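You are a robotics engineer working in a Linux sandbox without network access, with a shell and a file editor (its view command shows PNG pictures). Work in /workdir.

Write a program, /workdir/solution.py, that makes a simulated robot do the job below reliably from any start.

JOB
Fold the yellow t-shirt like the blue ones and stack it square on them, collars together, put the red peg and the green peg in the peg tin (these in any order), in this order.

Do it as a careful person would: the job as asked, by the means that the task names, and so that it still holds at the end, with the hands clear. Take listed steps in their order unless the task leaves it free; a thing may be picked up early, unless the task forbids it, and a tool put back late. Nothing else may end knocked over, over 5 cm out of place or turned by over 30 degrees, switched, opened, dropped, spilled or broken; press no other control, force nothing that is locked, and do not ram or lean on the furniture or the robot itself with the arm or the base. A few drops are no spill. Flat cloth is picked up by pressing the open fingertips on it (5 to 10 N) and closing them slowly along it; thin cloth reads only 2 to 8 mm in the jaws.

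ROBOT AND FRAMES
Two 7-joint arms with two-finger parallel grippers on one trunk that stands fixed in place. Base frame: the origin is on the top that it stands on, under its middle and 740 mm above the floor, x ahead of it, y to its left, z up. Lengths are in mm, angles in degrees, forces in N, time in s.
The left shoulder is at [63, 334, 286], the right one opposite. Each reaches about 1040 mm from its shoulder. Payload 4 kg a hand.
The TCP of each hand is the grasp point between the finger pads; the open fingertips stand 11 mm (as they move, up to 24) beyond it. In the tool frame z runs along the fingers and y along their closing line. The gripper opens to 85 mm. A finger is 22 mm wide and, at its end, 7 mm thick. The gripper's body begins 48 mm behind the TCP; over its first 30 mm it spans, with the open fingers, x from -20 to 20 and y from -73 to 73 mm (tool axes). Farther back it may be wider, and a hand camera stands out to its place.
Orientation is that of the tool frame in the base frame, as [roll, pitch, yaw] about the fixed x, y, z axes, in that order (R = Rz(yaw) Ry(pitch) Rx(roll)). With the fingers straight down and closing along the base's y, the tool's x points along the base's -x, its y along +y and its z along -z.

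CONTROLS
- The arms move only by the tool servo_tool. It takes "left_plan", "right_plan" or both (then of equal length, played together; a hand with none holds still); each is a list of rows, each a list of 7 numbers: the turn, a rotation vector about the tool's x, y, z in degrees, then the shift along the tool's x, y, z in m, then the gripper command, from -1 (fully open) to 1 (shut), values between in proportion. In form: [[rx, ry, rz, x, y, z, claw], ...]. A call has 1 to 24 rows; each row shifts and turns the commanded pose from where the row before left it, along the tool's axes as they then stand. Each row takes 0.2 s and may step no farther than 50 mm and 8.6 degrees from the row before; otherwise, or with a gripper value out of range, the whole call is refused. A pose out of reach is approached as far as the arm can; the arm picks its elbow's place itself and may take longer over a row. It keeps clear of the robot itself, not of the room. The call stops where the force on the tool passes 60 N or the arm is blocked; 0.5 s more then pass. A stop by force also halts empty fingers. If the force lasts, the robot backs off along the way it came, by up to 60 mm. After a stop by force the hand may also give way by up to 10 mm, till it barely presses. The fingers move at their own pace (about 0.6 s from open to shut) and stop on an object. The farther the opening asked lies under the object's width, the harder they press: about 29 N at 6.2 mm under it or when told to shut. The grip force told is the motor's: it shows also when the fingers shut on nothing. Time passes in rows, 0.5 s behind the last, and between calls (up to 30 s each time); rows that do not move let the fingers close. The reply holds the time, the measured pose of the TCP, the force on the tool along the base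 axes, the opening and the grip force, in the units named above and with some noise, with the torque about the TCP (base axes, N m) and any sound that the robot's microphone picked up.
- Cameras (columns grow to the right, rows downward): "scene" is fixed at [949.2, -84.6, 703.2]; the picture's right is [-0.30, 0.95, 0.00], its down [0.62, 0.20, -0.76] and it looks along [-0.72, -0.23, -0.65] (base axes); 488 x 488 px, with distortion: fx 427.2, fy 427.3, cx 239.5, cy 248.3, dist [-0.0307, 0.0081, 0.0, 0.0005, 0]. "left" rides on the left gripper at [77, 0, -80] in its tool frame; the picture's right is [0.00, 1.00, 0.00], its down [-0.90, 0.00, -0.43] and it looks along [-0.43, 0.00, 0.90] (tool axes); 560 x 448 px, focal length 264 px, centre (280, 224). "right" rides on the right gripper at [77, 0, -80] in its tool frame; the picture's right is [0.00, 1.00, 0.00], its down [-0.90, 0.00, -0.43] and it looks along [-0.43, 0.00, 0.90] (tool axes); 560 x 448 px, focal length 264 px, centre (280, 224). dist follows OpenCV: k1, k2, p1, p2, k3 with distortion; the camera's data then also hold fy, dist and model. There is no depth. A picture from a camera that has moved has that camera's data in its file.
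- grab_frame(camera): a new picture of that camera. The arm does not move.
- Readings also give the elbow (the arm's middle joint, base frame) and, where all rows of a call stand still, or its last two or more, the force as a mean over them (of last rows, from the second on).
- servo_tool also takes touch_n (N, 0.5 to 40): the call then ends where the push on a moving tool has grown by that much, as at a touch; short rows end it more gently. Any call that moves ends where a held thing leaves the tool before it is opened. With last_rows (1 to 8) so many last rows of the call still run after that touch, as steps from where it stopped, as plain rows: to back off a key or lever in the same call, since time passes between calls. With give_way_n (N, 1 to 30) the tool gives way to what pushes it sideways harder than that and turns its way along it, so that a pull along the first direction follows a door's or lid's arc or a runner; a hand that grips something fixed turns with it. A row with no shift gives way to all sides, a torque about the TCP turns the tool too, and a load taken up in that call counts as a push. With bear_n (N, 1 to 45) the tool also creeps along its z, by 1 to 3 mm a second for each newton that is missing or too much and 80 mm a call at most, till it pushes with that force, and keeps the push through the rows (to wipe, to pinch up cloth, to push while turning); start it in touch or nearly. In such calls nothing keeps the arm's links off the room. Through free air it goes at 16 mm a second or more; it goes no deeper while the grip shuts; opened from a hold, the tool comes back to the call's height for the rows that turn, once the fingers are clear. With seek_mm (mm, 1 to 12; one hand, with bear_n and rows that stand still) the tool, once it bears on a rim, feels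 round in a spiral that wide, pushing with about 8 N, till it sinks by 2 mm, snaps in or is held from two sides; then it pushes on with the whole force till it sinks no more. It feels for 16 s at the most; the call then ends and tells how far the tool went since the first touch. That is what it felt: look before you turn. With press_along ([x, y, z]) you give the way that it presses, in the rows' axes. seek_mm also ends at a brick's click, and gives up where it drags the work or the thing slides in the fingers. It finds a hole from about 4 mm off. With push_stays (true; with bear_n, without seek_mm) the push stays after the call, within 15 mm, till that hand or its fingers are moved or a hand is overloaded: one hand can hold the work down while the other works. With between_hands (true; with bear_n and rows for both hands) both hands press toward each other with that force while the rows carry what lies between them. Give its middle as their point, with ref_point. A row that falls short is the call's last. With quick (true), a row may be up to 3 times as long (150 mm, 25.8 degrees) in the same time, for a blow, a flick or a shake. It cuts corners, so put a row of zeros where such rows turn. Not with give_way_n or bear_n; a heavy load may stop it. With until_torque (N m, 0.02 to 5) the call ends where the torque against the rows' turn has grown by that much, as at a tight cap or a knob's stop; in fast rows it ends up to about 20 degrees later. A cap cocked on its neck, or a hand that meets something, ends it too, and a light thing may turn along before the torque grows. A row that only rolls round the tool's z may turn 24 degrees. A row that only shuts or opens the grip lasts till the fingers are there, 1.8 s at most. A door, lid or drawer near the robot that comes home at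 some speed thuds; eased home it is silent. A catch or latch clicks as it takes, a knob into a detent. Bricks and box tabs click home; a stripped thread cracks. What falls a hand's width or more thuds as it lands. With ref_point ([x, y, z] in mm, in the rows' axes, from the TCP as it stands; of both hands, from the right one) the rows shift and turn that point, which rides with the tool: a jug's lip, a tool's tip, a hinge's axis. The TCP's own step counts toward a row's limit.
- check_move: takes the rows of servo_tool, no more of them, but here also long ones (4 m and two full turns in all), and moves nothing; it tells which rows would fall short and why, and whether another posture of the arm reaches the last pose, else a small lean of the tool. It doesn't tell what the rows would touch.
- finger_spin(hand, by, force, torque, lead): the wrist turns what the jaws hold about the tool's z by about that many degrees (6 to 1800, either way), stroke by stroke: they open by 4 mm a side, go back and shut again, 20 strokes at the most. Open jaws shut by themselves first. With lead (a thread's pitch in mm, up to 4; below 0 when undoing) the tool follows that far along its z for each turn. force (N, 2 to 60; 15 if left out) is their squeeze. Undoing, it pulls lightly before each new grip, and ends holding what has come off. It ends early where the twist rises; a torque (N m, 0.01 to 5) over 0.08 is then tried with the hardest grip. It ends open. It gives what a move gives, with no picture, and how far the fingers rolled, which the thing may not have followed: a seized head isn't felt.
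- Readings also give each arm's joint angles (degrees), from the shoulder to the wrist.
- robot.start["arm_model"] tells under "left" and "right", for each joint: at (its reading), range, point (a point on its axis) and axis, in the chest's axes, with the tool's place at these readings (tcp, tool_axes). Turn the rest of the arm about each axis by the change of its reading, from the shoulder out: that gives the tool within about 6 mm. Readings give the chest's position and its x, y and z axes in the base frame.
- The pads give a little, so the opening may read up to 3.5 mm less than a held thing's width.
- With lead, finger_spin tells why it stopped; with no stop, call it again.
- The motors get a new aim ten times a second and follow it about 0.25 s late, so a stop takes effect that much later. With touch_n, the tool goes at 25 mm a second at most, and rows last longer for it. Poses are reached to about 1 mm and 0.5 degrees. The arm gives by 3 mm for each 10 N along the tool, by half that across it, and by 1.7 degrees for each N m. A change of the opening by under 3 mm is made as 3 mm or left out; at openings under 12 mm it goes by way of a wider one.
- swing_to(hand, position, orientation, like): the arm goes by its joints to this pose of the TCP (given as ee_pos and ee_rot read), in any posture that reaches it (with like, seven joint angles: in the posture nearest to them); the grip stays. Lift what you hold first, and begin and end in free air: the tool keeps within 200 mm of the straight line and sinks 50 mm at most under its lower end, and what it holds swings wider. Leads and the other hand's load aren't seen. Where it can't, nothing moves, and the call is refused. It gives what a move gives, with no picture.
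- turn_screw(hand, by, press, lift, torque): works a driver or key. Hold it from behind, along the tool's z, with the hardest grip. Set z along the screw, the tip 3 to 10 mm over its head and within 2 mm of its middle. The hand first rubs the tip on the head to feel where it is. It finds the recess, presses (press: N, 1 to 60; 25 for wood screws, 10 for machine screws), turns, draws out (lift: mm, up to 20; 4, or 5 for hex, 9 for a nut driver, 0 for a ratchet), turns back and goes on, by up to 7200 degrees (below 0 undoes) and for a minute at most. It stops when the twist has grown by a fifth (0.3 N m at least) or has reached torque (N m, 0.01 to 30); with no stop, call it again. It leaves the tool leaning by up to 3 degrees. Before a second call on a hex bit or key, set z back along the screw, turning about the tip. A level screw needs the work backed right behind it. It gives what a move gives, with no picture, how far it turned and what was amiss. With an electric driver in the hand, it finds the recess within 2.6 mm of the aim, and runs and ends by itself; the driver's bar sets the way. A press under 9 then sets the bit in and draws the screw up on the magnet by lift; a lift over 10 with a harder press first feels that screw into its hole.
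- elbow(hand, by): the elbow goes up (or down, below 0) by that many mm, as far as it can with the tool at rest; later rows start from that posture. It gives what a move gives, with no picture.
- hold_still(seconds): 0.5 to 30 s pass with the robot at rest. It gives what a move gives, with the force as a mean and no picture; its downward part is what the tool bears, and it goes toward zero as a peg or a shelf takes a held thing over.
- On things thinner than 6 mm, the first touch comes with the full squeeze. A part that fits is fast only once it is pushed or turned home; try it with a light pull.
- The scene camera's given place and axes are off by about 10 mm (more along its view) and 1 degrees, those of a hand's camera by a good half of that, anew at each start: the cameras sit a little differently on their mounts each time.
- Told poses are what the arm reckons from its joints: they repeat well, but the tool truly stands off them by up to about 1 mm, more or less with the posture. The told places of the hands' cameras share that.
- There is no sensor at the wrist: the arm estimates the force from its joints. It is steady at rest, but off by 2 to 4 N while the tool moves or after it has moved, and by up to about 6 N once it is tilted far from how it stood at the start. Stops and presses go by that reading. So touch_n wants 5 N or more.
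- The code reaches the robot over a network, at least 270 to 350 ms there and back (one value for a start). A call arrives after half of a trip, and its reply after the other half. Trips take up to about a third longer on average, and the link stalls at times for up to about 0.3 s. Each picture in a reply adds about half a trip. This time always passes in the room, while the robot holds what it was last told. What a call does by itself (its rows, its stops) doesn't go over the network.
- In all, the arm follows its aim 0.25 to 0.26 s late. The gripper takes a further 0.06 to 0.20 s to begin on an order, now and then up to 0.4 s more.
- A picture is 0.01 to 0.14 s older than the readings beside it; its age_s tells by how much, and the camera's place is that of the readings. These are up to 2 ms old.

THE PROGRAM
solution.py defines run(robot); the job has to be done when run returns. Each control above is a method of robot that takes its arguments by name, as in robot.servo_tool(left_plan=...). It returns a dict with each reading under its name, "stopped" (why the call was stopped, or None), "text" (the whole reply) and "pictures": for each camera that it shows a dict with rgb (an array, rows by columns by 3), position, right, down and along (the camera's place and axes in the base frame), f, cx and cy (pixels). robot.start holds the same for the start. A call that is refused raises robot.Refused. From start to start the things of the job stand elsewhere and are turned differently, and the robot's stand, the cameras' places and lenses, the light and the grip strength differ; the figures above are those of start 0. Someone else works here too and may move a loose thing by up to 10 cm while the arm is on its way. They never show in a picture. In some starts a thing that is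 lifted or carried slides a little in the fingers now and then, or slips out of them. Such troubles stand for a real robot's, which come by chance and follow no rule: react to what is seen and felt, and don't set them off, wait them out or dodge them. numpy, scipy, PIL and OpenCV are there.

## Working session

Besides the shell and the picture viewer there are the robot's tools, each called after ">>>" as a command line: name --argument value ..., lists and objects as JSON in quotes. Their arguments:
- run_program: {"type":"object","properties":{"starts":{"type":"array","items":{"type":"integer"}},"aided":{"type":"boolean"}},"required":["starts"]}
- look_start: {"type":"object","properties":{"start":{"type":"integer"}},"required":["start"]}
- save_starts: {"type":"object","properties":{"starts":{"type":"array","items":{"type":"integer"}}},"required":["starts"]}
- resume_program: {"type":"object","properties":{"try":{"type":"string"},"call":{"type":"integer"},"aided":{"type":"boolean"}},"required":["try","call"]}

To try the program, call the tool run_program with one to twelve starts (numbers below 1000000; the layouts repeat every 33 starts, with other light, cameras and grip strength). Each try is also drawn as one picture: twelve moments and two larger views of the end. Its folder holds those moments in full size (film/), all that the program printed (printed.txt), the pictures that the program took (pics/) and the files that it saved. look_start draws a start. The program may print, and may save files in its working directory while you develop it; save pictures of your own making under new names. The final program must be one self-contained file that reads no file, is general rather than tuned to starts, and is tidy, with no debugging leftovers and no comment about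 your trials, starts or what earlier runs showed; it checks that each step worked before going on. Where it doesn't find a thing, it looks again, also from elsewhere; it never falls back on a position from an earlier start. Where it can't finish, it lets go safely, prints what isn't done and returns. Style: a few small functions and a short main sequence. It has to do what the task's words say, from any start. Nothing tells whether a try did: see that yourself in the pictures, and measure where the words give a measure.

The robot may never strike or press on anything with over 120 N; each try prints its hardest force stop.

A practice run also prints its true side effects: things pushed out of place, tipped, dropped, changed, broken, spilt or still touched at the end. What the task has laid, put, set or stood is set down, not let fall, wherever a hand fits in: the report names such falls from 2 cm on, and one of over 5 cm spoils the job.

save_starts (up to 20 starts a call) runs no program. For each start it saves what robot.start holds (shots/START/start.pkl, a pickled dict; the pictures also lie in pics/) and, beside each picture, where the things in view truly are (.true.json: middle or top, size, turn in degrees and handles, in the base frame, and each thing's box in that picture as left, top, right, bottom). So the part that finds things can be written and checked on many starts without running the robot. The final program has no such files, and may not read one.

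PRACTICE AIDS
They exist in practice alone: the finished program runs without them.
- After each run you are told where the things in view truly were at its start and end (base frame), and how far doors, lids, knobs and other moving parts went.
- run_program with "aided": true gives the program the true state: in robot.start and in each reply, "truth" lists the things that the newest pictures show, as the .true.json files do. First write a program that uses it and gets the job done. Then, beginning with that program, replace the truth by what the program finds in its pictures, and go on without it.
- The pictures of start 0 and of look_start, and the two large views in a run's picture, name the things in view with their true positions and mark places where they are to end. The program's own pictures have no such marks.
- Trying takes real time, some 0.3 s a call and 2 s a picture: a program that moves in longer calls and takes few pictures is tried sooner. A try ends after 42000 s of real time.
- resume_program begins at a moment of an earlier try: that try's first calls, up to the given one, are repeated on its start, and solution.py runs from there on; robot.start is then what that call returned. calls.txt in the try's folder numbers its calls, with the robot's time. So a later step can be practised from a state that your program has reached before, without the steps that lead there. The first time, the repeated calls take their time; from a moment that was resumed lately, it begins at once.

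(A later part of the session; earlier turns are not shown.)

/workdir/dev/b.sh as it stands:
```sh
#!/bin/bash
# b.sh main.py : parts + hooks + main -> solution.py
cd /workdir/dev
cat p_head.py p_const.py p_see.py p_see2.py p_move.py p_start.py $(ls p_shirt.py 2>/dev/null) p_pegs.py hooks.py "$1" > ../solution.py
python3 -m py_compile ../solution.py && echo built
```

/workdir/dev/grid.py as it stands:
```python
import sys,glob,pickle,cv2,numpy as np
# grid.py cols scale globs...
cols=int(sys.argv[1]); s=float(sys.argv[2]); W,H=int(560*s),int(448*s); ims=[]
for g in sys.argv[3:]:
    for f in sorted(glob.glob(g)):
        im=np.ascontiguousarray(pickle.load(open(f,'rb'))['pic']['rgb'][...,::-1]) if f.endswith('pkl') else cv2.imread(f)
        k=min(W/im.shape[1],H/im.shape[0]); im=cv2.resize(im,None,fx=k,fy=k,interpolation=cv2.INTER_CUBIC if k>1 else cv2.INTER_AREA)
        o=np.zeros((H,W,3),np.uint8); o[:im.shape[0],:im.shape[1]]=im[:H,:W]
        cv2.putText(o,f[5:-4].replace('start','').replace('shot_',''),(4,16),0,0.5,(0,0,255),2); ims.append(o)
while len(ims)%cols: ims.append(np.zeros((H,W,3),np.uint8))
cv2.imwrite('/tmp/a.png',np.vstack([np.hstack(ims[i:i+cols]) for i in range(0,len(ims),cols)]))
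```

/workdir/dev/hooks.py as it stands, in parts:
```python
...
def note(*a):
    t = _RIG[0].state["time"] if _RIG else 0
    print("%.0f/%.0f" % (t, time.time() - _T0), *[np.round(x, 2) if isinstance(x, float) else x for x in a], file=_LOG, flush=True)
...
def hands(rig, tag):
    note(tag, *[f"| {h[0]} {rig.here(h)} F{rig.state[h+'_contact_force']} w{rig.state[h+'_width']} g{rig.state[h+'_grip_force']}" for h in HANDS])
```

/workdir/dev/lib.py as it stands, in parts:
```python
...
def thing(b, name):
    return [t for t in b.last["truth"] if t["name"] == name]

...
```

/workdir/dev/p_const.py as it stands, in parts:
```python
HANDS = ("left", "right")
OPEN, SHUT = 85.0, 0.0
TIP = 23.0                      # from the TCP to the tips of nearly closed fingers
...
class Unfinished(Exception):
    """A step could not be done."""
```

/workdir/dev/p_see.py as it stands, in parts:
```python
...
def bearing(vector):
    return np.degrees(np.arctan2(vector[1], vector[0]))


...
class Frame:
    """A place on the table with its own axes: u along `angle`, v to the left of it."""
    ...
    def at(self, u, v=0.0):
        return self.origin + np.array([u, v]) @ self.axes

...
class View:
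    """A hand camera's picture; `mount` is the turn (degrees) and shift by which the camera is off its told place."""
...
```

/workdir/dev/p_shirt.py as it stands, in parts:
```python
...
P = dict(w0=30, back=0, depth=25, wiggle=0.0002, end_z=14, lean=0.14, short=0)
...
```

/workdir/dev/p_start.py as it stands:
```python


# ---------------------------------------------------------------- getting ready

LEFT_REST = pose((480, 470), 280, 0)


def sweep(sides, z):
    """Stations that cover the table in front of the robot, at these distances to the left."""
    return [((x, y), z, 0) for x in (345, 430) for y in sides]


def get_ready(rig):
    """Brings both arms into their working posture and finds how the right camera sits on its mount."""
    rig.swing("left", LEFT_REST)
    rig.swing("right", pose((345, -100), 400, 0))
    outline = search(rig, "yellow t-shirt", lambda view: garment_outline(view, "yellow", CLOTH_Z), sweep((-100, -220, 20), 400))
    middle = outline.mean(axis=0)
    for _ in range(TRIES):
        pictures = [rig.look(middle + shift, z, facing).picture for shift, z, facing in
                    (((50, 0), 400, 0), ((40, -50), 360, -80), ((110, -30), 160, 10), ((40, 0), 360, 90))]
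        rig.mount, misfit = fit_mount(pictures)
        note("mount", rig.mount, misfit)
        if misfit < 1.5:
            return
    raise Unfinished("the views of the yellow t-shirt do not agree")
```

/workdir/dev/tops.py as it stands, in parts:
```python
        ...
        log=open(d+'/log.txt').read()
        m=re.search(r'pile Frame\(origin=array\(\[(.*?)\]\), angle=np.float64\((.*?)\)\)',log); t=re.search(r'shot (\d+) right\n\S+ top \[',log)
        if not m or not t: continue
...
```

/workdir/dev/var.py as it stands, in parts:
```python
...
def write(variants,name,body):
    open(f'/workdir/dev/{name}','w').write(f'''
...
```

View /tmp/a.png

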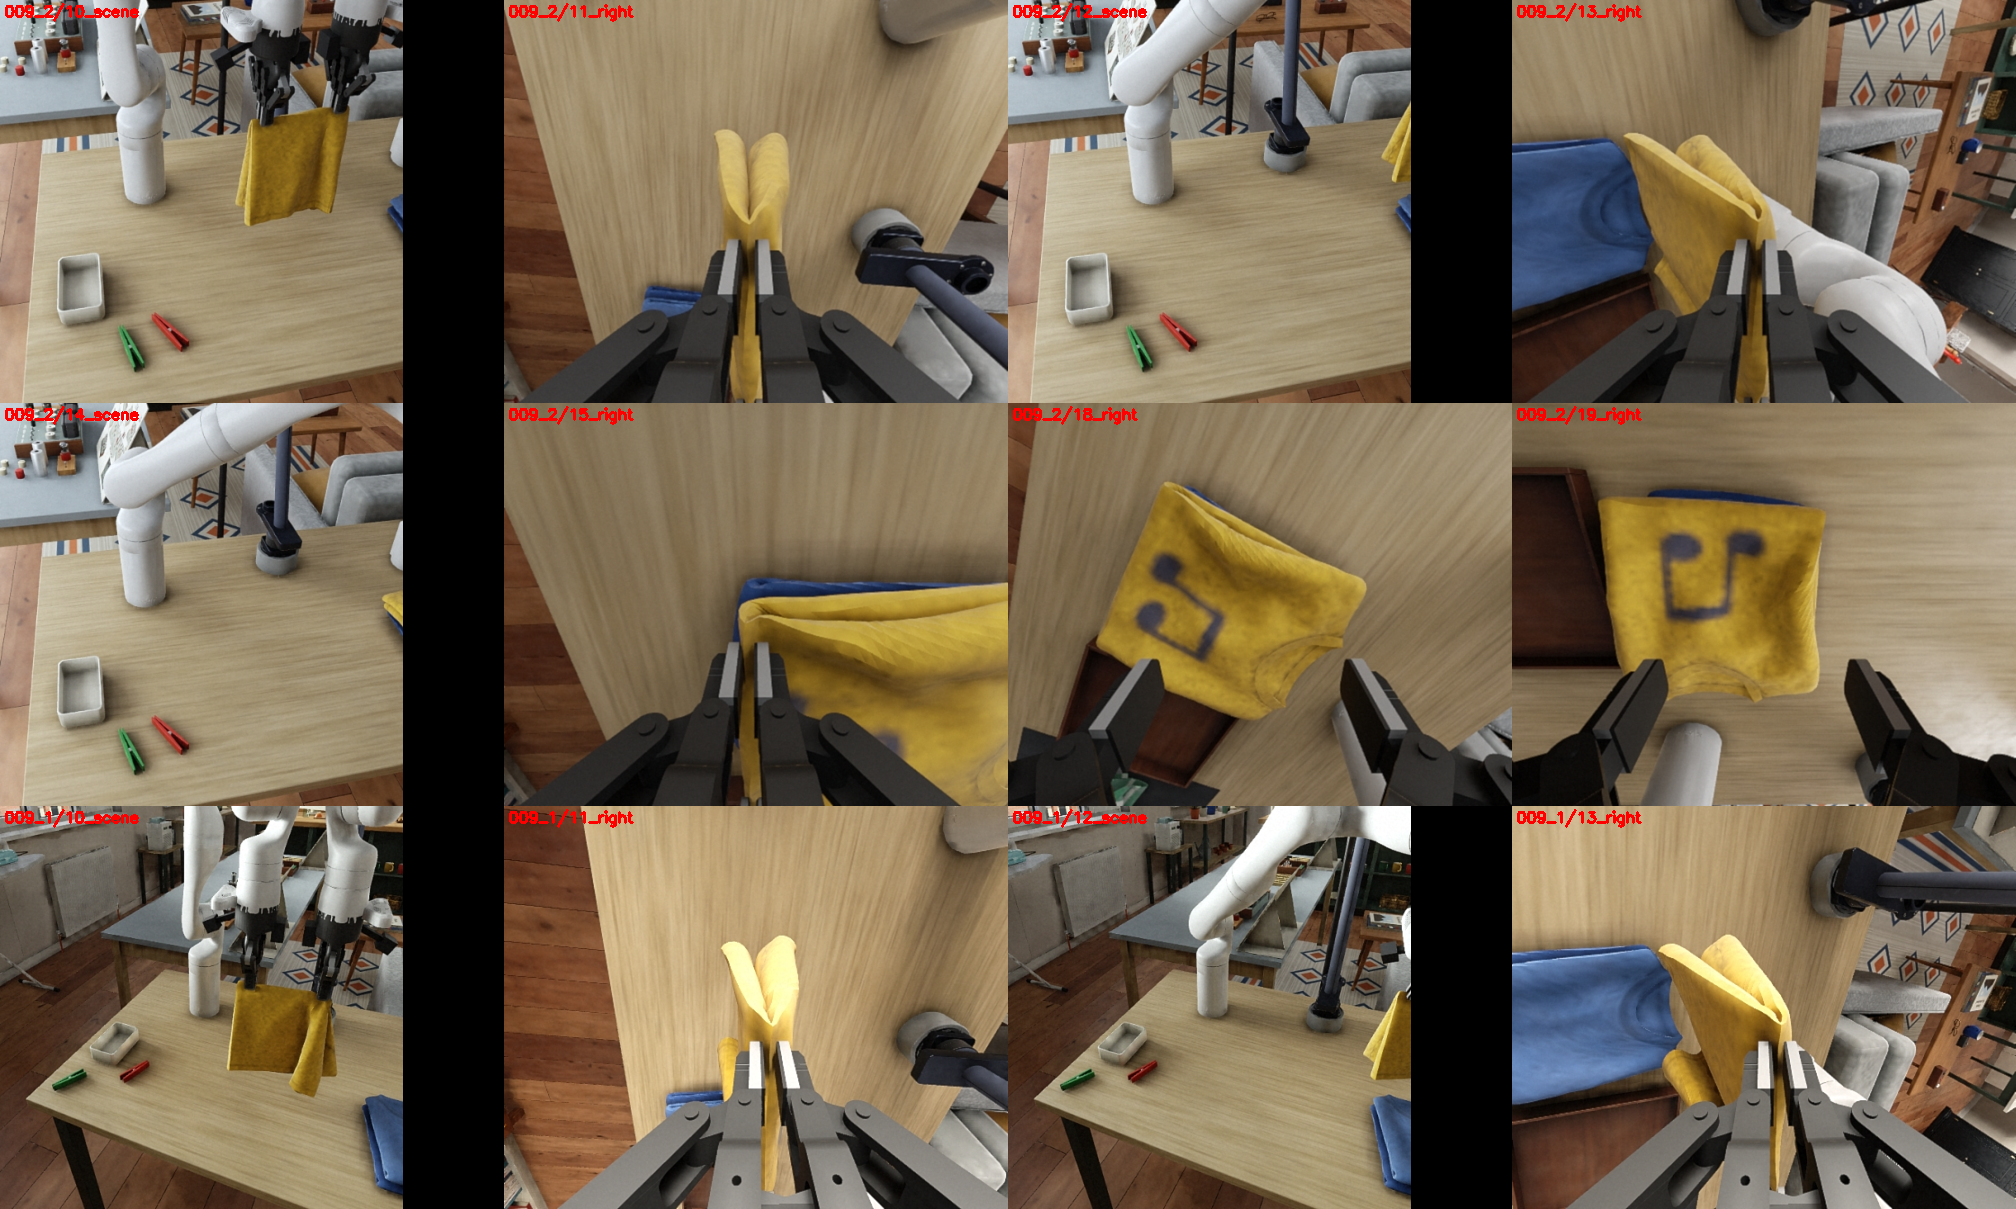

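```bash
cd /workdir; cat > dev/w.py <<'EOF'
import sys,glob,re
for d in sorted(glob.glob(f'/workdir/runs/{int(sys.argv[1]):03d}_*'),key=lambda d:int(d.split('start')[1])):
    L=open(d+'/log.txt').read().split('\n'); out=[]
    for l in L:
        m=re.match(r'(\d+)/\d+ (\w+) \| l \[(.*?)\] F\[(.*?)\] w(\S+) g(\S+) \| r \[(.*?)\] F\[(.*?)\] w(\S+) g(\S+)',l)
        if m and m.group(2) in sys.argv[2:]:
            out.append(f"{m.group(2)} z{m.group(3).split()[2]}/{m.group(7).split()[2]} w{m.group(5)}/{m.group(9)}" if m.group(2) in('shut','press') else f"{m.group(2)} w{m.group(5)}/{m.group(9)}")
    print(d.split('/')[-1][4:],' | '.join(out))
EOF
python3 dev/w.py 9 shut top hang over; grep -h "shirt Frame" runs/009*/log.txt | grep "\[np" | sed 's/np.float64//g'; python3 dev/grid.py 6 0.62 runs/009_start{0,1,2,3,4,5,6,7,8,9,13,15}/shot_10* runs/009_start{0,1,2,3,4,5,6,7,8,9,13,15}/shot_13*
```

```text
start0 shut z3.7/3.5 w4.4/5.2 | top w4.0/4.8 | shut z3.7/3.5 w5.2/4.4 | top w3.6/4.4 | shut z5.2/5.8 w5.2/6.7 | hang w3.1/6.1 | over w2.7/5.7
start1 shut z3.5/3.6 w5.6/4.9 | top w3.8/4.9 | shut z3.5/3.8 w5.6/4.9 | top w4.9/4.9 | shut z5.4/6. w7.3/7.7 | hang w2.8/7.3 | over w2.8/6.3
start2 shut z3.4/3.1 w3.2/3.2 | top w2.9/3.2 | shut z2.9/3.3 w4.1/4.9 | top w4.1/4.9 | shut z6.3/6.3 w6.4/6.4 | hang w6.1/6.4 | over w4.3/5.5
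start3 shut z3.2/4.1 w4.8/5.3 | top w4.8/4.8 | shut z3.4/4. w3.5/5.5 | top w3.3/5.3 | shut z5.8/7.1 w7.7/7.3 | hang w7.3/6.4 | over w6.8/5.9
start4 shut z3.6/3.3 w4.8/4.4 | top w4.4/4.4 | shut z3.4/3.4 w3.5/5.5 | top w3.5/3.3 | shut z5.4/5.2 w4.8/4.8 | hang w4.8/4.8 | over w4.4/4.4
start5 shut z3.5/3.6 w4.7/3.7 | top w4.7/3.7 | shut z3.2/3.8 w4.7/4.7 | top w3.1/4.7 | shut z5.6/6.1 w7.8/6.5 | hang w7.1/5.9 | over w6.5/4.3
start6 shut z3.7/3.5 w4.0/4.3 | top w4.0/4.3 | shut z3.7/3.4 w3.2/3.2 | top w3.2/3.2 | shut z6.3/5.7 w7.9/6.5 | hang w7.6/6.5 | over w7.2/6.1
start7 shut z3.1/4.2 w3.7/4.8 | top w2.7/4.8 | shut z3.3/4.5 w3.7/3.7 | top w3.1/3.7 | shut z5.8/6.3 w8.2/7.5 | hang w7.5/7.1 | over w6.8/6.8
start8 shut z3.5/4. w5.3/4.8 | top w4.8/4.8 | shut z3.7/4.4 w4.4/4.4 | top w4.1/4.4 | shut z5.6/5.7 w8.3/7.7 | hang w8.0/7.1 | over w7.7/6.8
start9 shut z3.3/3.3 w5.5/5.2 | top w5.2/4.0 | shut z3.3/3.4 w5.2/4.8 | top w4.5/2.8 | shut z5.3/6.6 w4.5/6.8 | hang w4.0/6.5 | over w4.0/4.8
start13 shut z3.5/3.5 w3.6/4.8 | top w2.8/4.3 | shut z3.3/3.6 w5.2/3.6 | top w3.2/3.6 | shut z5.6/5.5 w8.0/7.6 | hang w8.0/7.6 | over w8.0/7.1
start15 shut z3.3/2.7 w4.5/4.8 | top w4.5/4.8 | shut z3.2/2.8 w4.5/4.8 | top w4.0/4.5 | shut z5.8/5.4 w7.2/8.0 | hang w6.8/7.2 | over w6.5/6.8
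65/851 shirt Frame(origin=array([ 98.2, -71.5]), angle=(3.812461325889192)) 1.1 [(97.0), (98.0), (100.0), (99.0), (101.0)]
63/991 shirt Frame(origin=array([ 97.8, -73.8]), angle=(4.4238940351419584)) 1.14 [(92.0), (94.0), (97.0), (98.0), (100.0)]
66/1145 shirt Frame(origin=array([ 91.6, -72.6]), angle=(3.855628342019668)) 1.75 [(93.0), (94.0), (100.0), (99.0), (101.0)]
63/912 shirt Frame(origin=array([ 95.6, -71.7]), angle=(4.196329776426172)) 1.06 [(92.0), (92.0), (97.0), (97.0), (99.0)]
57/828 shirt Frame(origin=array([ 96.1, -71.2]), angle=(4.079884008870495)) 1.19 [(94.0), (96.0), (100.0), (99.0), (100.0)]
63/818 shirt Frame(origin=array([ 94.7, -75.1]), angle=(4.01987838545507)) 1.1 [(92.0), (94.0), (99.0), (99.0), (101.0)]
65/822 shirt Frame(origin=array([ 95.2, -67.4]), angle=(3.506457836980755)) 1.24 [(92.0), (95.0), (99.0), (98.0), (100.0)]
63/1025 shirt Frame(origin=array([107.1, -96.8]), angle=(5.3652401810856505)) 1.38 [(92.0), (93.0), (98.0), (98.0), (102.0)]
65/858 shirt Frame(origin=array([ 95.7, -71.6]), angle=(3.966846442016819)) 1.08 [(92.0), (93.0), (98.0), (98.0), (100.0)]
61/1153 shirt Frame(origin=array([ 96. , -74.9]), angle=(4.7040210567543985)) 1.29 [(93.0), (94.0), (99.0), (100.0), (102.0)]
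62/755 shirt Frame(origin=array([ 95.9, -74.3]), angle=(4.643203513303555)) 1.03 [(92.0), (94.0), (98.0), (99.0), (101.0)]
64/1008 shirt Frame(origin=array([ 98.1, -75.8]), angle=(5.059341192540311)) 1.14 [(91.0), (92.0), (97.0), (97.0), (99.0)]
```

View /tmp/a.png

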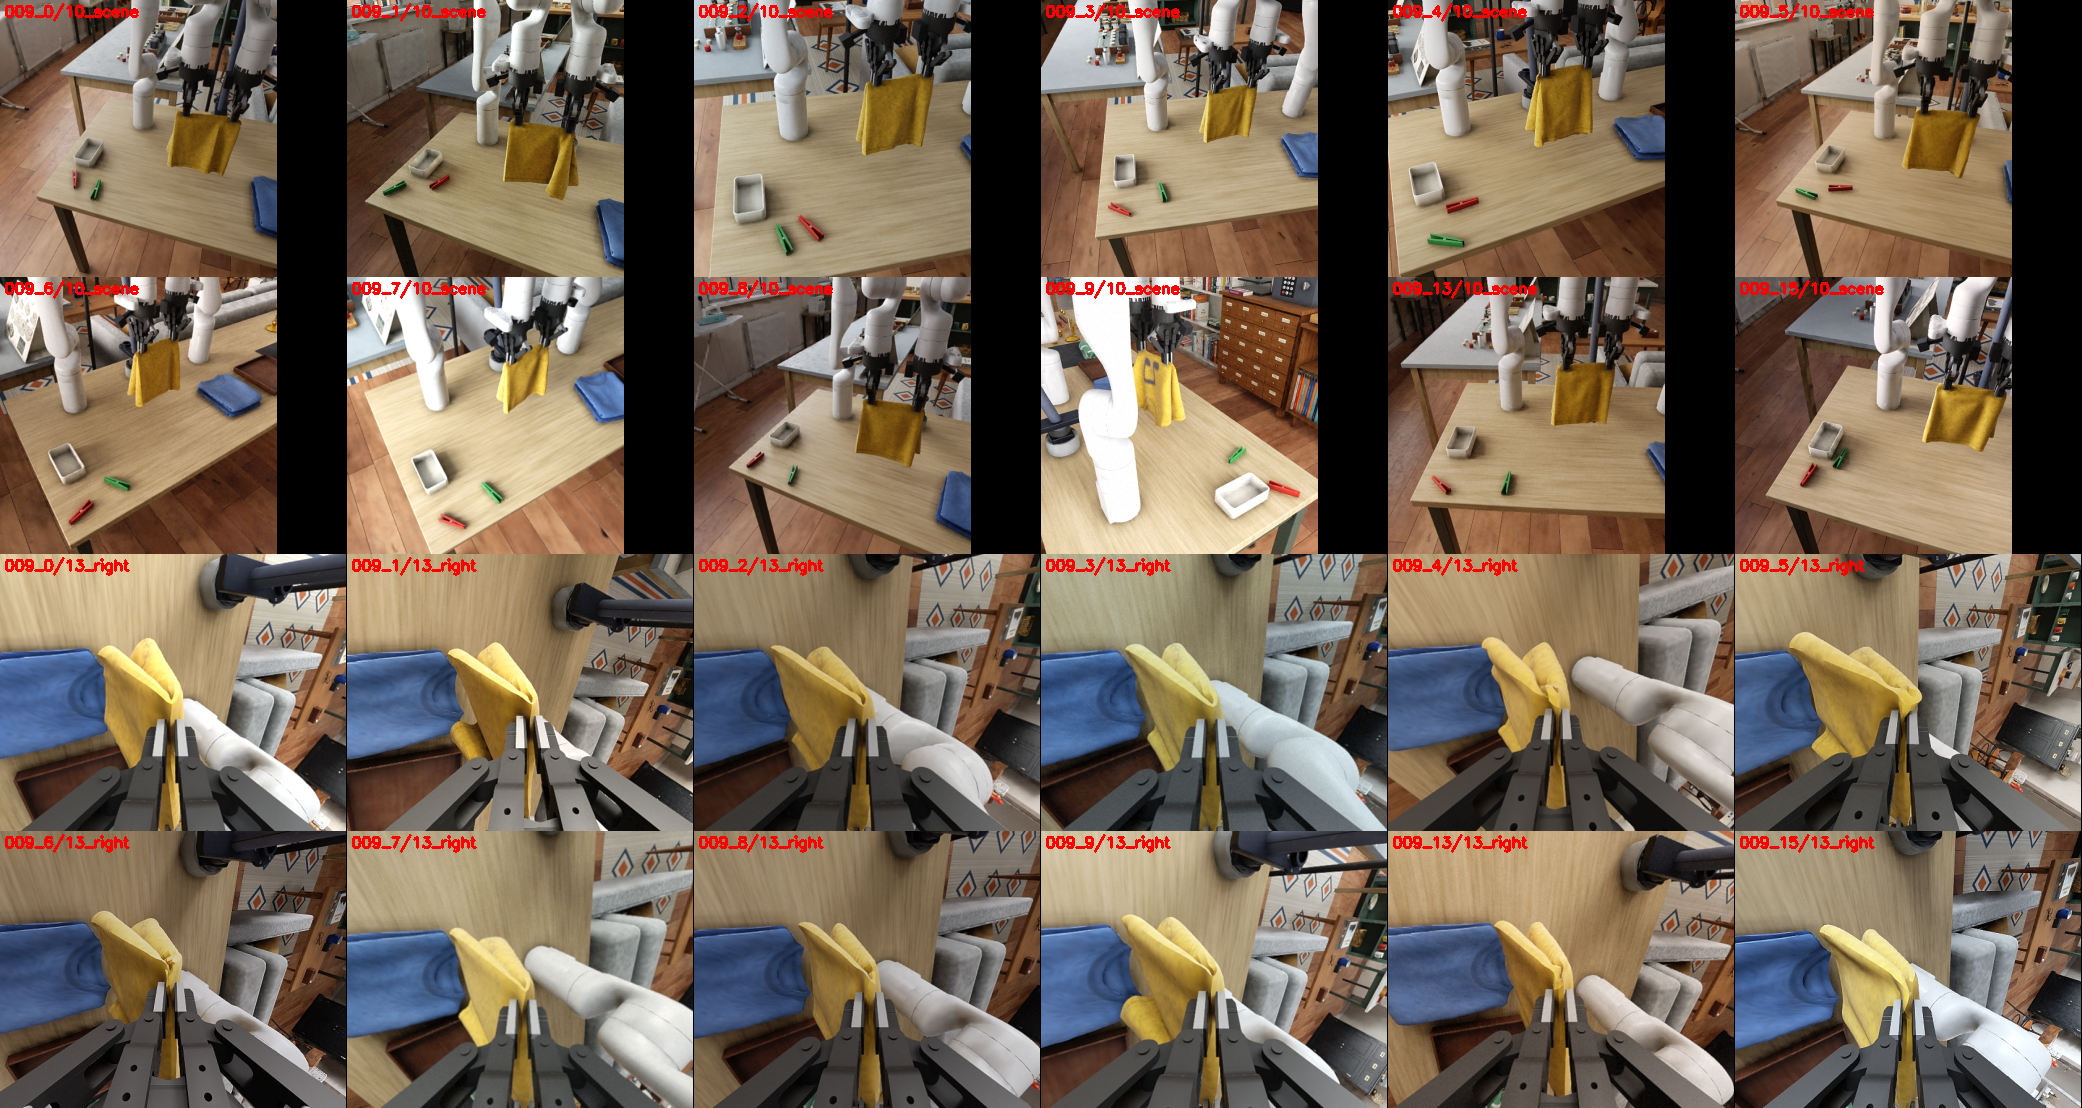

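```bash
cd /workdir; cat > dev/p_move.py <<'EOF'


# ---------------------------------------------------------------- moving

FINGERS_DOWN = Rotation.from_euler("x", 180, degrees=True)


def pose(place, z, facing, opening=OPEN, roll=0.0, pitch=0.0):
    """Fingertips at that place and height, pointing down; `facing` is the side that the hand's camera is on."""
    return np.array([*place, z, facing, roll, pitch, opening], float)


def tool(goal):
    """The TCP's position and rotation for a pose."""
    rotation = Rotation.from_euler("ZXY", goal[3:6], degrees=True) * FINGERS_DOWN
    return goal[:3] - rotation.apply([0, 0, TIP]), rotation


def claw(opening):
    return float(1 - 2 * opening / OPEN)


class Rig:
    """The robot and its newest readings, moved by poses instead of rows."""

    def __init__(self, robot):
        self.robot, self.state = robot, robot.start
        self.opening = dict.fromkeys(HANDS, OPEN)
        self.mount = np.zeros(6)

    def here(self, hand):
        rotation = Rotation.from_euler("xyz", self.state[hand + "_ee_rot"], degrees=True)
        return np.r_[self.state[hand + "_ee_pos"] + rotation.apply([0, 0, TIP]),
                     (rotation * FINGERS_DOWN).as_euler("ZXY", degrees=True), self.opening[hand]]

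    def holds(self, hand, least):
        return self.opening[hand] == SHUT and self.state[hand + "_width"] > least

    def swing(self, hand, goal):
        """Goes to a pose by the joints, into the elbow-up posture with the wrist in the middle of its range."""
        position, rotation = tool(goal)
        side = 1 if hand == "left" else -1
        heading = bearing(position - self.robot.start["arm_model"][hand]["point"][0])
        like = [-side * heading, 20, 0, 90, 0, 70, side * (heading - goal[3])]
        self.state = self.robot.swing_to(hand=hand, position=position.tolist(), like=[float(q) for q in like],
                                         orientation=rotation.as_euler("xyz", degrees=True).tolist())

    def rows(self, hand, poses):
        (position, rotation), rows = tool(self.here(hand)), []
        for goal in poses:
            place, turned = tool(goal)
            rows.append([*(rotation.inv() * turned).as_rotvec(degrees=True).tolist(),
                         *(rotation.inv().apply(place - position) / 1000).tolist(), claw(goal[6])])
            position, rotation = place, turned
        return rows

    def go(self, ways, step=44.0, **options):
        """Leads each hand through its list of poses, in step with the other. Tells whether all arrived."""
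        ways = {hand: np.array([self.here(hand), *way]) for hand, way in ways.items()}
        legs = np.diff(list(ways.values()), axis=1)
        counts = np.maximum(np.linalg.norm(legs[..., :3], axis=-1) / step, np.linalg.norm(legs[..., 3:6], axis=-1) / 7)
        counts = np.maximum(np.ceil(counts.max(axis=0)), 1).astype(int)
        paths = {hand: np.vstack([np.linspace(a, b, n + 1)[1:] for a, b, n in zip(way, way[1:], counts)])
                 for hand, way in ways.items()}
        for first in range(0, counts.sum(), 24):
            parts = {hand: path[first:first + 24] for hand, path in paths.items()}
            self.state = self.robot.servo_tool(**{hand + "_plan": self.rows(hand, parts[hand]) for hand in parts}, **options)
            self.opening.update({hand: part[-1, 6] for hand, part in parts.items()})
            misses = np.abs([self.here(hand) - part[-1] for hand, part in parts.items()])
            if self.state["stopped"] or misses[:, :3].max() > 12 or misses[:, 3:6].max() > 5:
                if first + 24 < counts.sum() or self.state["stopped"] or misses[:, :3].max() > 12:
                    return False
        return True

    def grip(self, hands, openings, **options):
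        """Sets the fingers to one opening after the other, with the hands at rest."""
        self.state = self.robot.servo_tool(**{hand + "_plan": [[0, 0, 0, 0, 0, 0, claw(opening)] for opening in openings]
                                              for hand in hands}, **options)
        self.opening.update(dict.fromkeys(hands, openings[-1]))

    def rise(self, hands, z):
        """Straight up to at least that height."""
        low = [hand for hand in hands if self.here(hand)[2] < z - 3]
        if low:
            self.go({hand: [np.r_[self.here(hand)[:2], z, self.here(hand)[3:]]] for hand in low})

    def picture(self):
        return self.robot.grab_frame(camera="right")["pictures"]["right"]

    def look(self, place, z, facing):
        """The right hand's view from there."""
        self.rise(["right"], min(z, 120))
        self.go({"right": [pose(place, z, facing, SHUT if self.opening["right"] == SHUT else OPEN)]})
        return View(self.picture(), self.mount)


def search(rig, name, finder, stations):
    """Looks from one station after the other until the finder sees the thing."""
    for station in stations:
        found = finder(rig.look(*station))
        if found is not None:
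            return found
    raise Unfinished(f"the {name} was not found")


def around(place, z, facing=0.0):
    """Stations over a place and on all sides of it."""
    return [(place + shift, z, facing) for shift in ((0, 0), (0, -90), (90, 0), (0, 90), (-90, 0))]
EOF
sed -i 's/LEFT_REST = pose((480, 470), 280, 0)/LEFT_REST = pose((470, 520), 280, 0)/' dev/p_start.py
cat > /tmp/v.py <<'EOF'
import sys; sys.path.insert(0,'/workdir/dev'); from var import *
V={0:dict(v=55,pitch=0),1:dict(v=45,pitch=5),2:dict(v=45,pitch=9),3:dict(v=35,pitch=9),4:dict(v=35,pitch=13),5:dict(v=28,pitch=14)}
write(V,'e8.py','''        rig.swing("left", LEFT_REST); rig.swing("right", pose((345, -100), 400, 0))
        def way(frame, *stops):
            return {hand: [pose(frame.at(u, P["v"] * side), z, frame.angle + 90 * side, gap, side * lean, P["pitch"]) for u, z, gap, lean in stops] for hand, side in (("left", 1), ("right", -1))}
        S = Frame(np.array([85., -80]), 5)
        rig.go(way(S, (230, 130, 55, 0), (230, 40, 55, 0))); hands(rig, "pinch")
        rig.go(way(S, (230, 40, 0, 0), (170, 270, 0, 0))); hands(rig, "hang")
        for c, a in (((262, 262), -3), ((405, 262), 12), ((405, 225), -18), ((262, 225), 12), ((262, 262), -18)):
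            F = Frame(np.array(c, float), a)
            L = lambda u, z: (u, z, 0, np.clip((430 - F.at(u)[0]) * 0.14, 0, 40))
            note(c, a, rig.go(way(F, L(-130, 270)), step=25), rig.go(way(F, L(-130, 250), L(95, 75)), step=20))
            rig.go(way(F, L(95, 150))); rig.go(way(S, (170, 270, 0, 0)))
''')
EOF
python3 /tmp/v.py; dev/b.sh e8.py
```

```text
built
```

>>> run_program --starts '[0,1,2,3,4,5]'

```text
start 0: the program ran to its end; ended at 90 s after 24 calls; force stops 0; side effects: none; picture: runs/010_start0/film.png
truly, at the start (base frame, mm): yellow t-shirt middle [289.0, -125.0, 2.0], its own corners (two of the hem, then the upper outer ends) [[532.0, -275.0, 2.0], [508.0, 57.0, 2.0], [157.0, 118.0, 3.0], [192.0, -385.0, 3.0]], the middle of its top edge [86.0, -140.0, 2.0], 100% lying open; red peg middle [462.0, -472.0, 8.0], turned 28.0 degrees; peg tin top [330.0, -475.0, 4.0], turned 90.0 degrees; green peg middle [480.0, -378.0, 8.0], turned -173.0 degrees; peg tin middle [330.0, -475.0, 20.0], turned 90.0 degrees
truly, at the end (base frame, mm): yellow t-shirt middle [289.0, -125.0, 2.0], its own corners (two of the hem, then the upper outer ends) [[532.0, -275.0, 2.0], [508.0, 57.0, 2.0], [157.0, 118.0, 3.0], [192.0, -385.0, 3.0]], the middle of its top edge [86.0, -140.0, 2.0], 100% lying open; red peg middle [462.0, -472.0, 8.0], turned 28.0 degrees; peg tin top [330.0, -475.0, 4.0], turned 90.0 degrees; green peg middle [480.0, -378.0, 8.0], turned -173.0 degrees; folded blue t-shirt middle [370.0, 232.0, 31.0], turned 92.0 degrees; folded blue t-shirt middle [372.0, 228.0, 10.0], turned 89.0 degrees

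start 1: the program ran to its end; ended at 86 s after 24 calls; force stops 0; side effects: none; picture: runs/010_start1/film.png
truly, at the start (base frame, mm): yellow t-shirt middle [289.0, -125.0, 2.0], its own corners (two of the hem, then the upper outer ends) [[532.0, -275.0, 2.0], [508.0, 57.0, 2.0], [157.0, 118.0, 3.0], [192.0, -385.0, 3.0]], the middle of its top edge [86.0, -140.0, 2.0], 100% lying open; red peg middle [390.0, -378.0, 8.0], turned 159.0 degrees; peg tin top [330.0, -475.0, 4.0], turned 90.0 degrees; green peg middle [480.0, -509.0, 8.0], turned -26.0 degrees; peg tin middle [330.0, -475.0, 20.0], turned 90.0 degrees; folded blue t-shirt middle [359.0, 251.0, 31.0], turned 102.0 degrees
truly, at the end (base frame, mm): yellow t-shirt middle [289.0, -125.0, 2.0], its own corners (two of the hem, then the upper outer ends) [[532.0, -275.0, 2.0], [508.0, 57.0, 2.0], [157.0, 118.0, 3.0], [192.0, -385.0, 3.0]], the middle of its top edge [86.0, -140.0, 2.0], 100% lying open; red peg middle [390.0, -378.0, 8.0], turned 159.0 degrees; peg tin top [330.0, -475.0, 4.0], turned 90.0 degrees; green peg middle [480.0, -509.0, 8.0], turned -26.0 degrees; folded blue t-shirt middle [359.0, 251.0, 31.0], turned 102.0 degrees; folded blue t-shirt middle [359.0, 242.0, 10.0], turned 99.0 degrees

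start 2: the program ran to its end; ended at 85 s after 24 calls; force stops 0; side effects: none; picture: runs/010_start2/film.png
truly, at the start (base frame, mm): yellow t-shirt middle [289.0, -125.0, 2.0], its own corners (two of the hem, then the upper outer ends) [[532.0, -275.0, 2.0], [508.0, 57.0, 2.0], [157.0, 118.0, 3.0], [192.0, -385.0, 3.0]], the middle of its top edge [86.0, -140.0, 2.0], 100% lying open; red peg middle [440.0, -334.0, 8.0], turned -148.0 degrees; peg tin top [330.0, -475.0, 4.0], turned 90.0 degrees; green peg middle [459.0, -401.0, 8.0], turned -164.0 degrees; peg tin middle [330.0, -475.0, 20.0], turned 90.0 degrees; folded blue t-shirt middle [320.0, 260.0, 31.0], turned 87.0 degrees; folded blue t-shirt middle [322.0, 260.0, 10.0], turned 85.0 degrees
truly, at the end (base frame, mm): yellow t-shirt middle [289.0, -125.0, 2.0], its own corners (two of the hem, then the upper outer ends) [[532.0, -275.0, 2.0], [508.0, 57.0, 2.0], [157.0, 118.0, 3.0], [192.0, -385.0, 3.0]], the middle of its top edge [86.0, -140.0, 2.0], 100% lying open; red peg middle [440.0, -334.0, 8.0], turned -148.0 degrees; peg tin top [330.0, -475.0, 4.0], turned 90.0 degrees; green peg middle [459.0, -401.0, 8.0], turned -164.0 degrees; folded blue t-shirt middle [320.0, 260.0, 31.0], turned 87.0 degrees; folded blue t-shirt middle [322.0, 260.0, 10.0], turned 85.0 degrees

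start 3: the program ran to its end; ended at 80 s after 24 calls; force stops 0; side effects: none; picture: runs/010_start3/film.png
truly, at the start (base frame, mm): yellow t-shirt middle [289.0, -125.0, 2.0], its own corners (two of the hem, then the upper outer ends) [[532.0, -275.0, 2.0], [508.0, 57.0, 2.0], [157.0, 118.0, 3.0], [192.0, -385.0, 3.0]], the middle of its top edge [86.0, -140.0, 2.0], 100% lying open; red peg middle [486.0, -494.0, 8.0], turned 56.0 degrees; peg tin top [330.0, -475.0, 4.0], turned 90.0 degrees; green peg middle [434.0, -349.0, 8.0], turned -172.0 degrees; peg tin middle [330.0, -475.0, 20.0], turned 90.0 degrees; folded blue t-shirt middle [346.0, 256.0, 31.0], turned 86.0 degrees; folded blue t-shirt middle [347.0, 257.0, 10.0], turned 83.0 degrees
truly, at the end (base frame, mm): yellow t-shirt middle [289.0, -125.0, 2.0], its own corners (two of the hem, then the upper outer ends) [[532.0, -275.0, 2.0], [508.0, 57.0, 2.0], [157.0, 118.0, 3.0], [192.0, -385.0, 3.0]], the middle of its top edge [86.0, -140.0, 2.0], 100% lying open; red peg middle [486.0, -494.0, 8.0], turned 56.0 degrees; peg tin top [330.0, -475.0, 4.0], turned 90.0 degrees; green peg middle [434.0, -349.0, 8.0], turned -172.0 degrees; folded blue t-shirt middle [346.0, 256.0, 31.0], turned 86.0 degrees; folded blue t-shirt middle [347.0, 257.0, 10.0], turned 83.0 degrees

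start 4: the program ran to its end; ended at 92 s after 24 calls; force stops 0; side effects: none; picture: runs/010_start4/film.png
truly, at the start (base frame, mm): yellow t-shirt middle [289.0, -125.0, 2.0], its own corners (two of the hem, then the upper outer ends) [[532.0, -275.0, 2.0], [508.0, 57.0, 2.0], [157.0, 118.0, 3.0], [192.0, -385.0, 3.0]], the middle of its top edge [86.0, -140.0, 2.0], 100% lying open; red peg middle [434.0, -402.0, 8.0], turned 89.0 degrees; peg tin top [330.0, -475.0, 4.0], turned 90.0 degrees; green peg middle [528.0, -463.0, 8.0], turned 56.0 degrees; peg tin middle [330.0, -475.0, 20.0], turned 90.0 degrees; folded blue t-shirt middle [381.0, 244.0, 31.0], turned 75.0 degrees; folded blue t-shirt middle [382.0, 241.0, 10.0], turned 72.0 degrees
truly, at the end (base frame, mm): yellow t-shirt middle [289.0, -125.0, 2.0], its own corners (two of the hem, then the upper outer ends) [[532.0, -275.0, 2.0], [508.0, 57.0, 2.0], [157.0, 118.0, 3.0], [192.0, -385.0, 3.0]], the middle of its top edge [86.0, -140.0, 2.0], 100% lying open; red peg middle [434.0, -402.0, 8.0], turned 89.0 degrees; peg tin top [330.0, -475.0, 4.0], turned 90.0 degrees; green peg middle [528.0, -463.0, 8.0], turned 56.0 degrees; folded blue t-shirt middle [381.0, 244.0, 31.0], turned 75.0 degrees; folded blue t-shirt middle [382.0, 241.0, 10.0], turned 72.0 degrees

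start 5: the program ran to its end; ended at 86 s after 24 calls; force stops 0; side effects: none; picture: runs/010_start5/film.png
truly, at the start (base frame, mm): yellow t-shirt middle [301.0, -146.0, 2.0], its own corners (two of the hem, then the upper outer ends) [[547.0, -290.0, 2.0], [516.0, 42.0, 2.0], [163.0, 95.0, 3.0], [211.0, -408.0, 3.0]], the middle of its top edge [99.0, -165.0, 2.0], 100% lying open; red peg middle [457.0, -383.0, 8.0], turned 108.0 degrees; peg tin top [330.0, -475.0, 4.0], turned 90.0 degrees; green peg middle [514.0, -483.0, 8.0], turned -97.0 degrees; peg tin middle [330.0, -475.0, 20.0], turned 90.0 degrees; folded blue t-shirt middle [262.0, 252.0, 31.0], turned 87.0 degrees; folded blue t-shirt middle [264.0, 251.0, 10.0], turned 85.0 degrees
truly, at the end (base frame, mm): yellow t-shirt middle [301.0, -146.0, 2.0], its own corners (two of the hem, then the upper outer ends) [[547.0, -290.0, 2.0], [516.0, 42.0, 2.0], [163.0, 95.0, 3.0], [211.0, -408.0, 3.0]], the middle of its top edge [99.0, -165.0, 2.0], 100% lying open; red peg middle [457.0, -383.0, 8.0], turned 108.0 degrees; peg tin top [330.0, -475.0, 4.0], turned 90.0 degrees; green peg middle [514.0, -483.0, 8.0], turned -97.0 degrees; folded blue t-shirt middle [262.0, 252.0, 31.0], turned 87.0 degrees; folded blue t-shirt middle [264.0, 251.0, 10.0], turned 85.0 degrees
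```

```bash
cd /workdir; for s in 0 1 2 3 4 5; do sed 's/out of reach, approached as far as the arm can//g' runs/010_start$s/log.txt | cut -c1-250; done
```

```text
0/0 {'w0': 30, 'back': 0, 'depth': 25, 'wiggle': 0.0002, 'end_z': 14, 'lean': 0.14, 'short': 0, 'v': 55, 'pitch': 0}
17/53 pinch | l [310.7  -4.9  39.8  95.3   0.1  -0.2  55. ] F[-2.2, 0.1, 0.4] w54.4 g0.1 | r [ 318.5 -116.1   39.1  -85.3   -0.1   -0.3   55. ] F[0.3, 1.2, -1.3] w55.2 g0.0
19/62 hang | l [248.9  -9.4 269.3  94.7  -0.4   0.5   0. ] F[0.0, -0.3, 0.9] w0.0 g22.7 | r [ 258.8 -120.4  270.3  -84.7    0.1    0.2    0. ] F[0.9, -0.8, -2.5] w0.0 g21.4
28/90 (262, 262) -3 True True
41/126 (405, 262) 12 True True
44/134 GO True None ['right hand : row 2 (row 2: joint 4 at its end (1 is at the shoulder); short by 10.0 mm and 0.0 degrees)'] {'left': (array([485.6, 335.6, 150.7, 101.9,  -0.1,  -0.2,   0. ]), array([486.5, 335.5, 150. , 102. ,   0. ,   0. ,   0. 
58/175 (405, 225) -18 True True
71/211 (262, 225) 12 True True
76/225 GO False None ['left hand : row 8 (row 8: joint 1, 7 at its end (1 is at the shoulder); short by 45.0 mm and 2.0 degrees)'] {'left': (array([261.9,  29.7, 254.9,  95.9,   1.4,   0. ,   0. ]), array([249.6, -10.4, 270. ,  95. ,   0. ,   0. ,   
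81/236 GO False None ["left hand : row 15 (row 15: the arm would meet the robot's body; short by 8.0 mm and 1.0 degrees)"] {'left': (array([164.9, 326.1, 267.8,  73.9,  36.3,   0.4,   0. ]), array([155.4, 354.5, 270. ,  72. ,  40. ,   0. ,   0. ])), 
86/248 (262, 262) -18 False True
90/258 GO False None ['left hand : row 8 (row 8: joint 1, 7 at its end (1 is at the shoulder); short by 44.0 mm and 3.0 degrees)'] {'left': (array([264.2,  26.7, 255.8,  92. ,   1.6,   0.2,   0. ]), array([249.6, -10.4, 270. ,  95. ,   0. ,   0. ,   
0/0 {'w0': 30, 'back': 0, 'depth': 25, 'wiggle': 0.0002, 'end_z': 14, 'lean': 0.14, 'short': 0, 'v': 45, 'pitch': 5}
17/54 pinch | l [311.  -15.2  40.4  95.   -0.1   5.1  55. ] F[-0.9, 0.2, 1.3] w55.3 g0.1 | r [ 317.  -103.8   39.9  -84.6   -0.1    5.2   55. ] F[1.2, 0.5, 0.6] w54.9 g0.0
19/63 hang | l [250.1 -20.2 270.6  95.   -0.1   5.2   0. ] F[0.2, 0.2, 0.3] w0.0 g18.9 | r [ 258.8 -110.5  269.8  -85.2    0.3    4.8    0. ] F[0.4, 1.0, 0.1] w0.0 g19.6
28/89 (262, 262) -3 True True
42/129 (405, 262) 12 True True
57/171 (405, 225) -18 True True
69/201 (262, 225) 12 True True
74/212 GO False None ['left hand : row 8 (row 8: joint 1, 7 at its end (1 is at the shoulder); short by 21.0 mm and 1.0 degrees)'] {'left': (array([257.6,  -0.8, 264.2,  95.7,   0.8,   5.1,   0. ]), array([250.4, -20.4, 270. ,  95. ,   0. ,   5. ,   
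78/222 GO False None ["left hand : row 16 (row 16: the arm would meet the robot's body; short by 22.0 mm and 3.0 degrees)"] {'left': (array([158. , 327.9, 267.3,  72.4,  37.1,   7.7,   0. ]), array([152.3, 345. , 270. ,  72. ,  40. ,   5. ,   0. ])),
82/235 (262, 262) -18 False True
86/245 GO False None ['left hand : row 8 (row 8: joint 1, 7 at its end (1 is at the shoulder); short by 30.0 mm and 2.0 degrees)'] {'left': (array([260.5,   2.2, 257. ,  92.9,   1.1,   4.7,   0. ]), array([250.4, -20.4, 270. ,  95. ,   0. ,   5. ,   
0/0 {'w0': 30, 'back': 0, 'depth': 25, 'wiggle': 0.0002, 'end_z': 14, 'lean': 0.14, 'short': 0, 'v': 45, 'pitch': 9}
17/51 pinch | l [311.9 -15.5  38.9  95.1   0.    8.7  55. ] F[-0.9, -4.3, 1.9] w55.1 g0.1 | r [ 318.5 -104.2   40.2  -85.2   -0.2    9.1   55. ] F[0.6, -0.4, 1.3] w53.9 g0.0
19/60 hang | l [250.6 -19.5 270.6  95.2  -0.5   9.3   0. ] F[-0.8, -2.7, 0.9] w0.0 g33.5 | r [ 256.6 -110.4  270.7  -84.8    0.5    9.     0. ] F[0.8, -0.2, -0.7] w0.0 g34.0
27/90 (262, 262) -3 True True
41/133 (405, 262) 12 True True
55/177 (405, 225) -18 True True
68/215 (262, 225) 12 True True
77/238 GO False None ["left hand : row 16 (row 16: the arm would meet the robot's body; short by 21.0 mm and 3.0 degrees)"] {'left': (array([157.2, 324.3, 269. ,  73.5,  37.6,   9. ,   0. ]), array([152.3, 345. , 270. ,  72. ,  40. ,   9. ,   0. ])),
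81/250 (262, 262) -18 False True
0/0 {'w0': 30, 'back': 0, 'depth': 25, 'wiggle': 0.0002, 'end_z': 14, 'lean': 0.14, 'short': 0, 'v': 35, 'pitch': 9}
17/55 pinch | l [310.8 -25.1  39.4  95.   -0.2   9.4  55. ] F[-2.6, 1.9, -0.3] w56.8 g0.1 | r [317.4 -95.8  40.1 -85.    0.    9.2  55. ] F[0.8, -2.2, 1.0] w54.8 g0.0
19/62 hang | l [252.4 -29.5 269.8  95.3   0.    9.2   0. ] F[-1.1, 5.1, -0.7] w0.0 g18.1 | r [257.  -99.8 271.  -84.7   0.2   9.4   0. ] F[-0.9, -4.8, -1.2] w0.0 g19.9
27/84 (262, 262) -3 True True
39/120 (405, 262) 12 True True
52/156 (405, 225) -18 True True
63/193 (262, 225) 12 True True
67/204 GO True None ['left hand : row 8 (row 8: joint 1, 7 at its end (1 is at the shoulder); short by 15.0 mm and 1.0 degrees)'] {'left': (array([254.5, -18.8, 262.1,  95.1,   1. ,   8.6,   0. ]), array([251.3, -30.3, 270. ,  95. ,   0. ,   9. ,   0
71/214 GO True None ["left hand : row 16 (row 16: the arm would meet the robot's body; short by 15.0 mm and 2.0 degrees)"] {'left': (array([152.1, 324.7, 268.5,  72.7,  38.2,  11.1,   0. ]), array([149.2, 335.5, 270. ,  72. ,  40. ,   9. ,   0. ])), 
76/226 (262, 262) -18 True True
80/237 GO False None ['left hand : row 8 (row 8: joint 1, 7 at its end (1 is at the shoulder); short by 31.0 mm and 2.0 degrees)'] {'left': (array([257.5, -10.7, 250.1,  92. ,   0.5,   7.3,   0. ]), array([251.3, -30.3, 270. ,  95. ,   0. ,   9. ,   
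0/0 {'w0': 30, 'back': 0, 'depth': 25, 'wiggle': 0.0002, 'end_z': 14, 'lean': 0.14, 'short': 0, 'v': 35, 'pitch': 13}
17/57 pinch | l [310.8 -25.6  40.4  94.9  -0.1  12.9  55. ] F[0.5, -0.4, 0.4] w54.3 g0.1 | r [317.3 -94.6  39.4 -85.2   0.2  13.   55. ] F[1.3, 0.7, 0.9] w54.3 g0.0
20/65 hang | l [250.7 -28.7 270.2  94.9  -0.2  12.9   0. ] F[0.3, 1.1, -0.2] w0.0 g26.6 | r [ 258.4 -101.8  271.   -84.8   -0.1   13.     0. ] F[0.8, 1.1, -0.3] w0.0 g26.5
28/86 (262, 262) -3 True True
42/133 (405, 262) 12 True True
57/180 (405, 225) -18 True True
72/219 (262, 225) 12 True True
87/255 (262, 262) -18 True True
0/0 {'w0': 30, 'back': 0, 'depth': 25, 'wiggle': 0.0002, 'end_z': 14, 'lean': 0.14, 'short': 0, 'v': 28, 'pitch': 14}
16/55 pinch | l [312.7 -32.7  39.8  94.9  -0.1  14.   55. ] F[-1.1, 0.7, 0.1] w55.2 g0.1 | r [316.3 -88.4  39.1 -84.9  -0.3  14.   55. ] F[-0.7, -0.5, 3.0] w55.2 g0.1
19/64 hang | l [252.8 -36.6 270.5  95.3  -0.2  14.    0. ] F[-0.6, 0.5, 0.7] w0.0 g20.1 | r [255.3 -92.8 270.3 -85.    0.5  14.2   0. ] F[-0.3, 0.2, -1.8] w0.0 g23.1
27/88 (262, 262) -3 True True
41/124 (405, 262) 12 True True
54/160 (405, 225) -18 True True
68/198 (262, 225) 12 True True
77/223 GO True None ["left hand : row 16 (row 16: the arm would meet the robot's body; short by 7.0 mm and 1.0 degrees)"] {'left': (array([147.9, 321.9, 270.6,  72.5,  39.3,  14. ,   0. ]), array([147. , 328.8, 270. ,  72. ,  40. ,  14. ,   0. ])), '
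82/236 (262, 262) -18 True True
```

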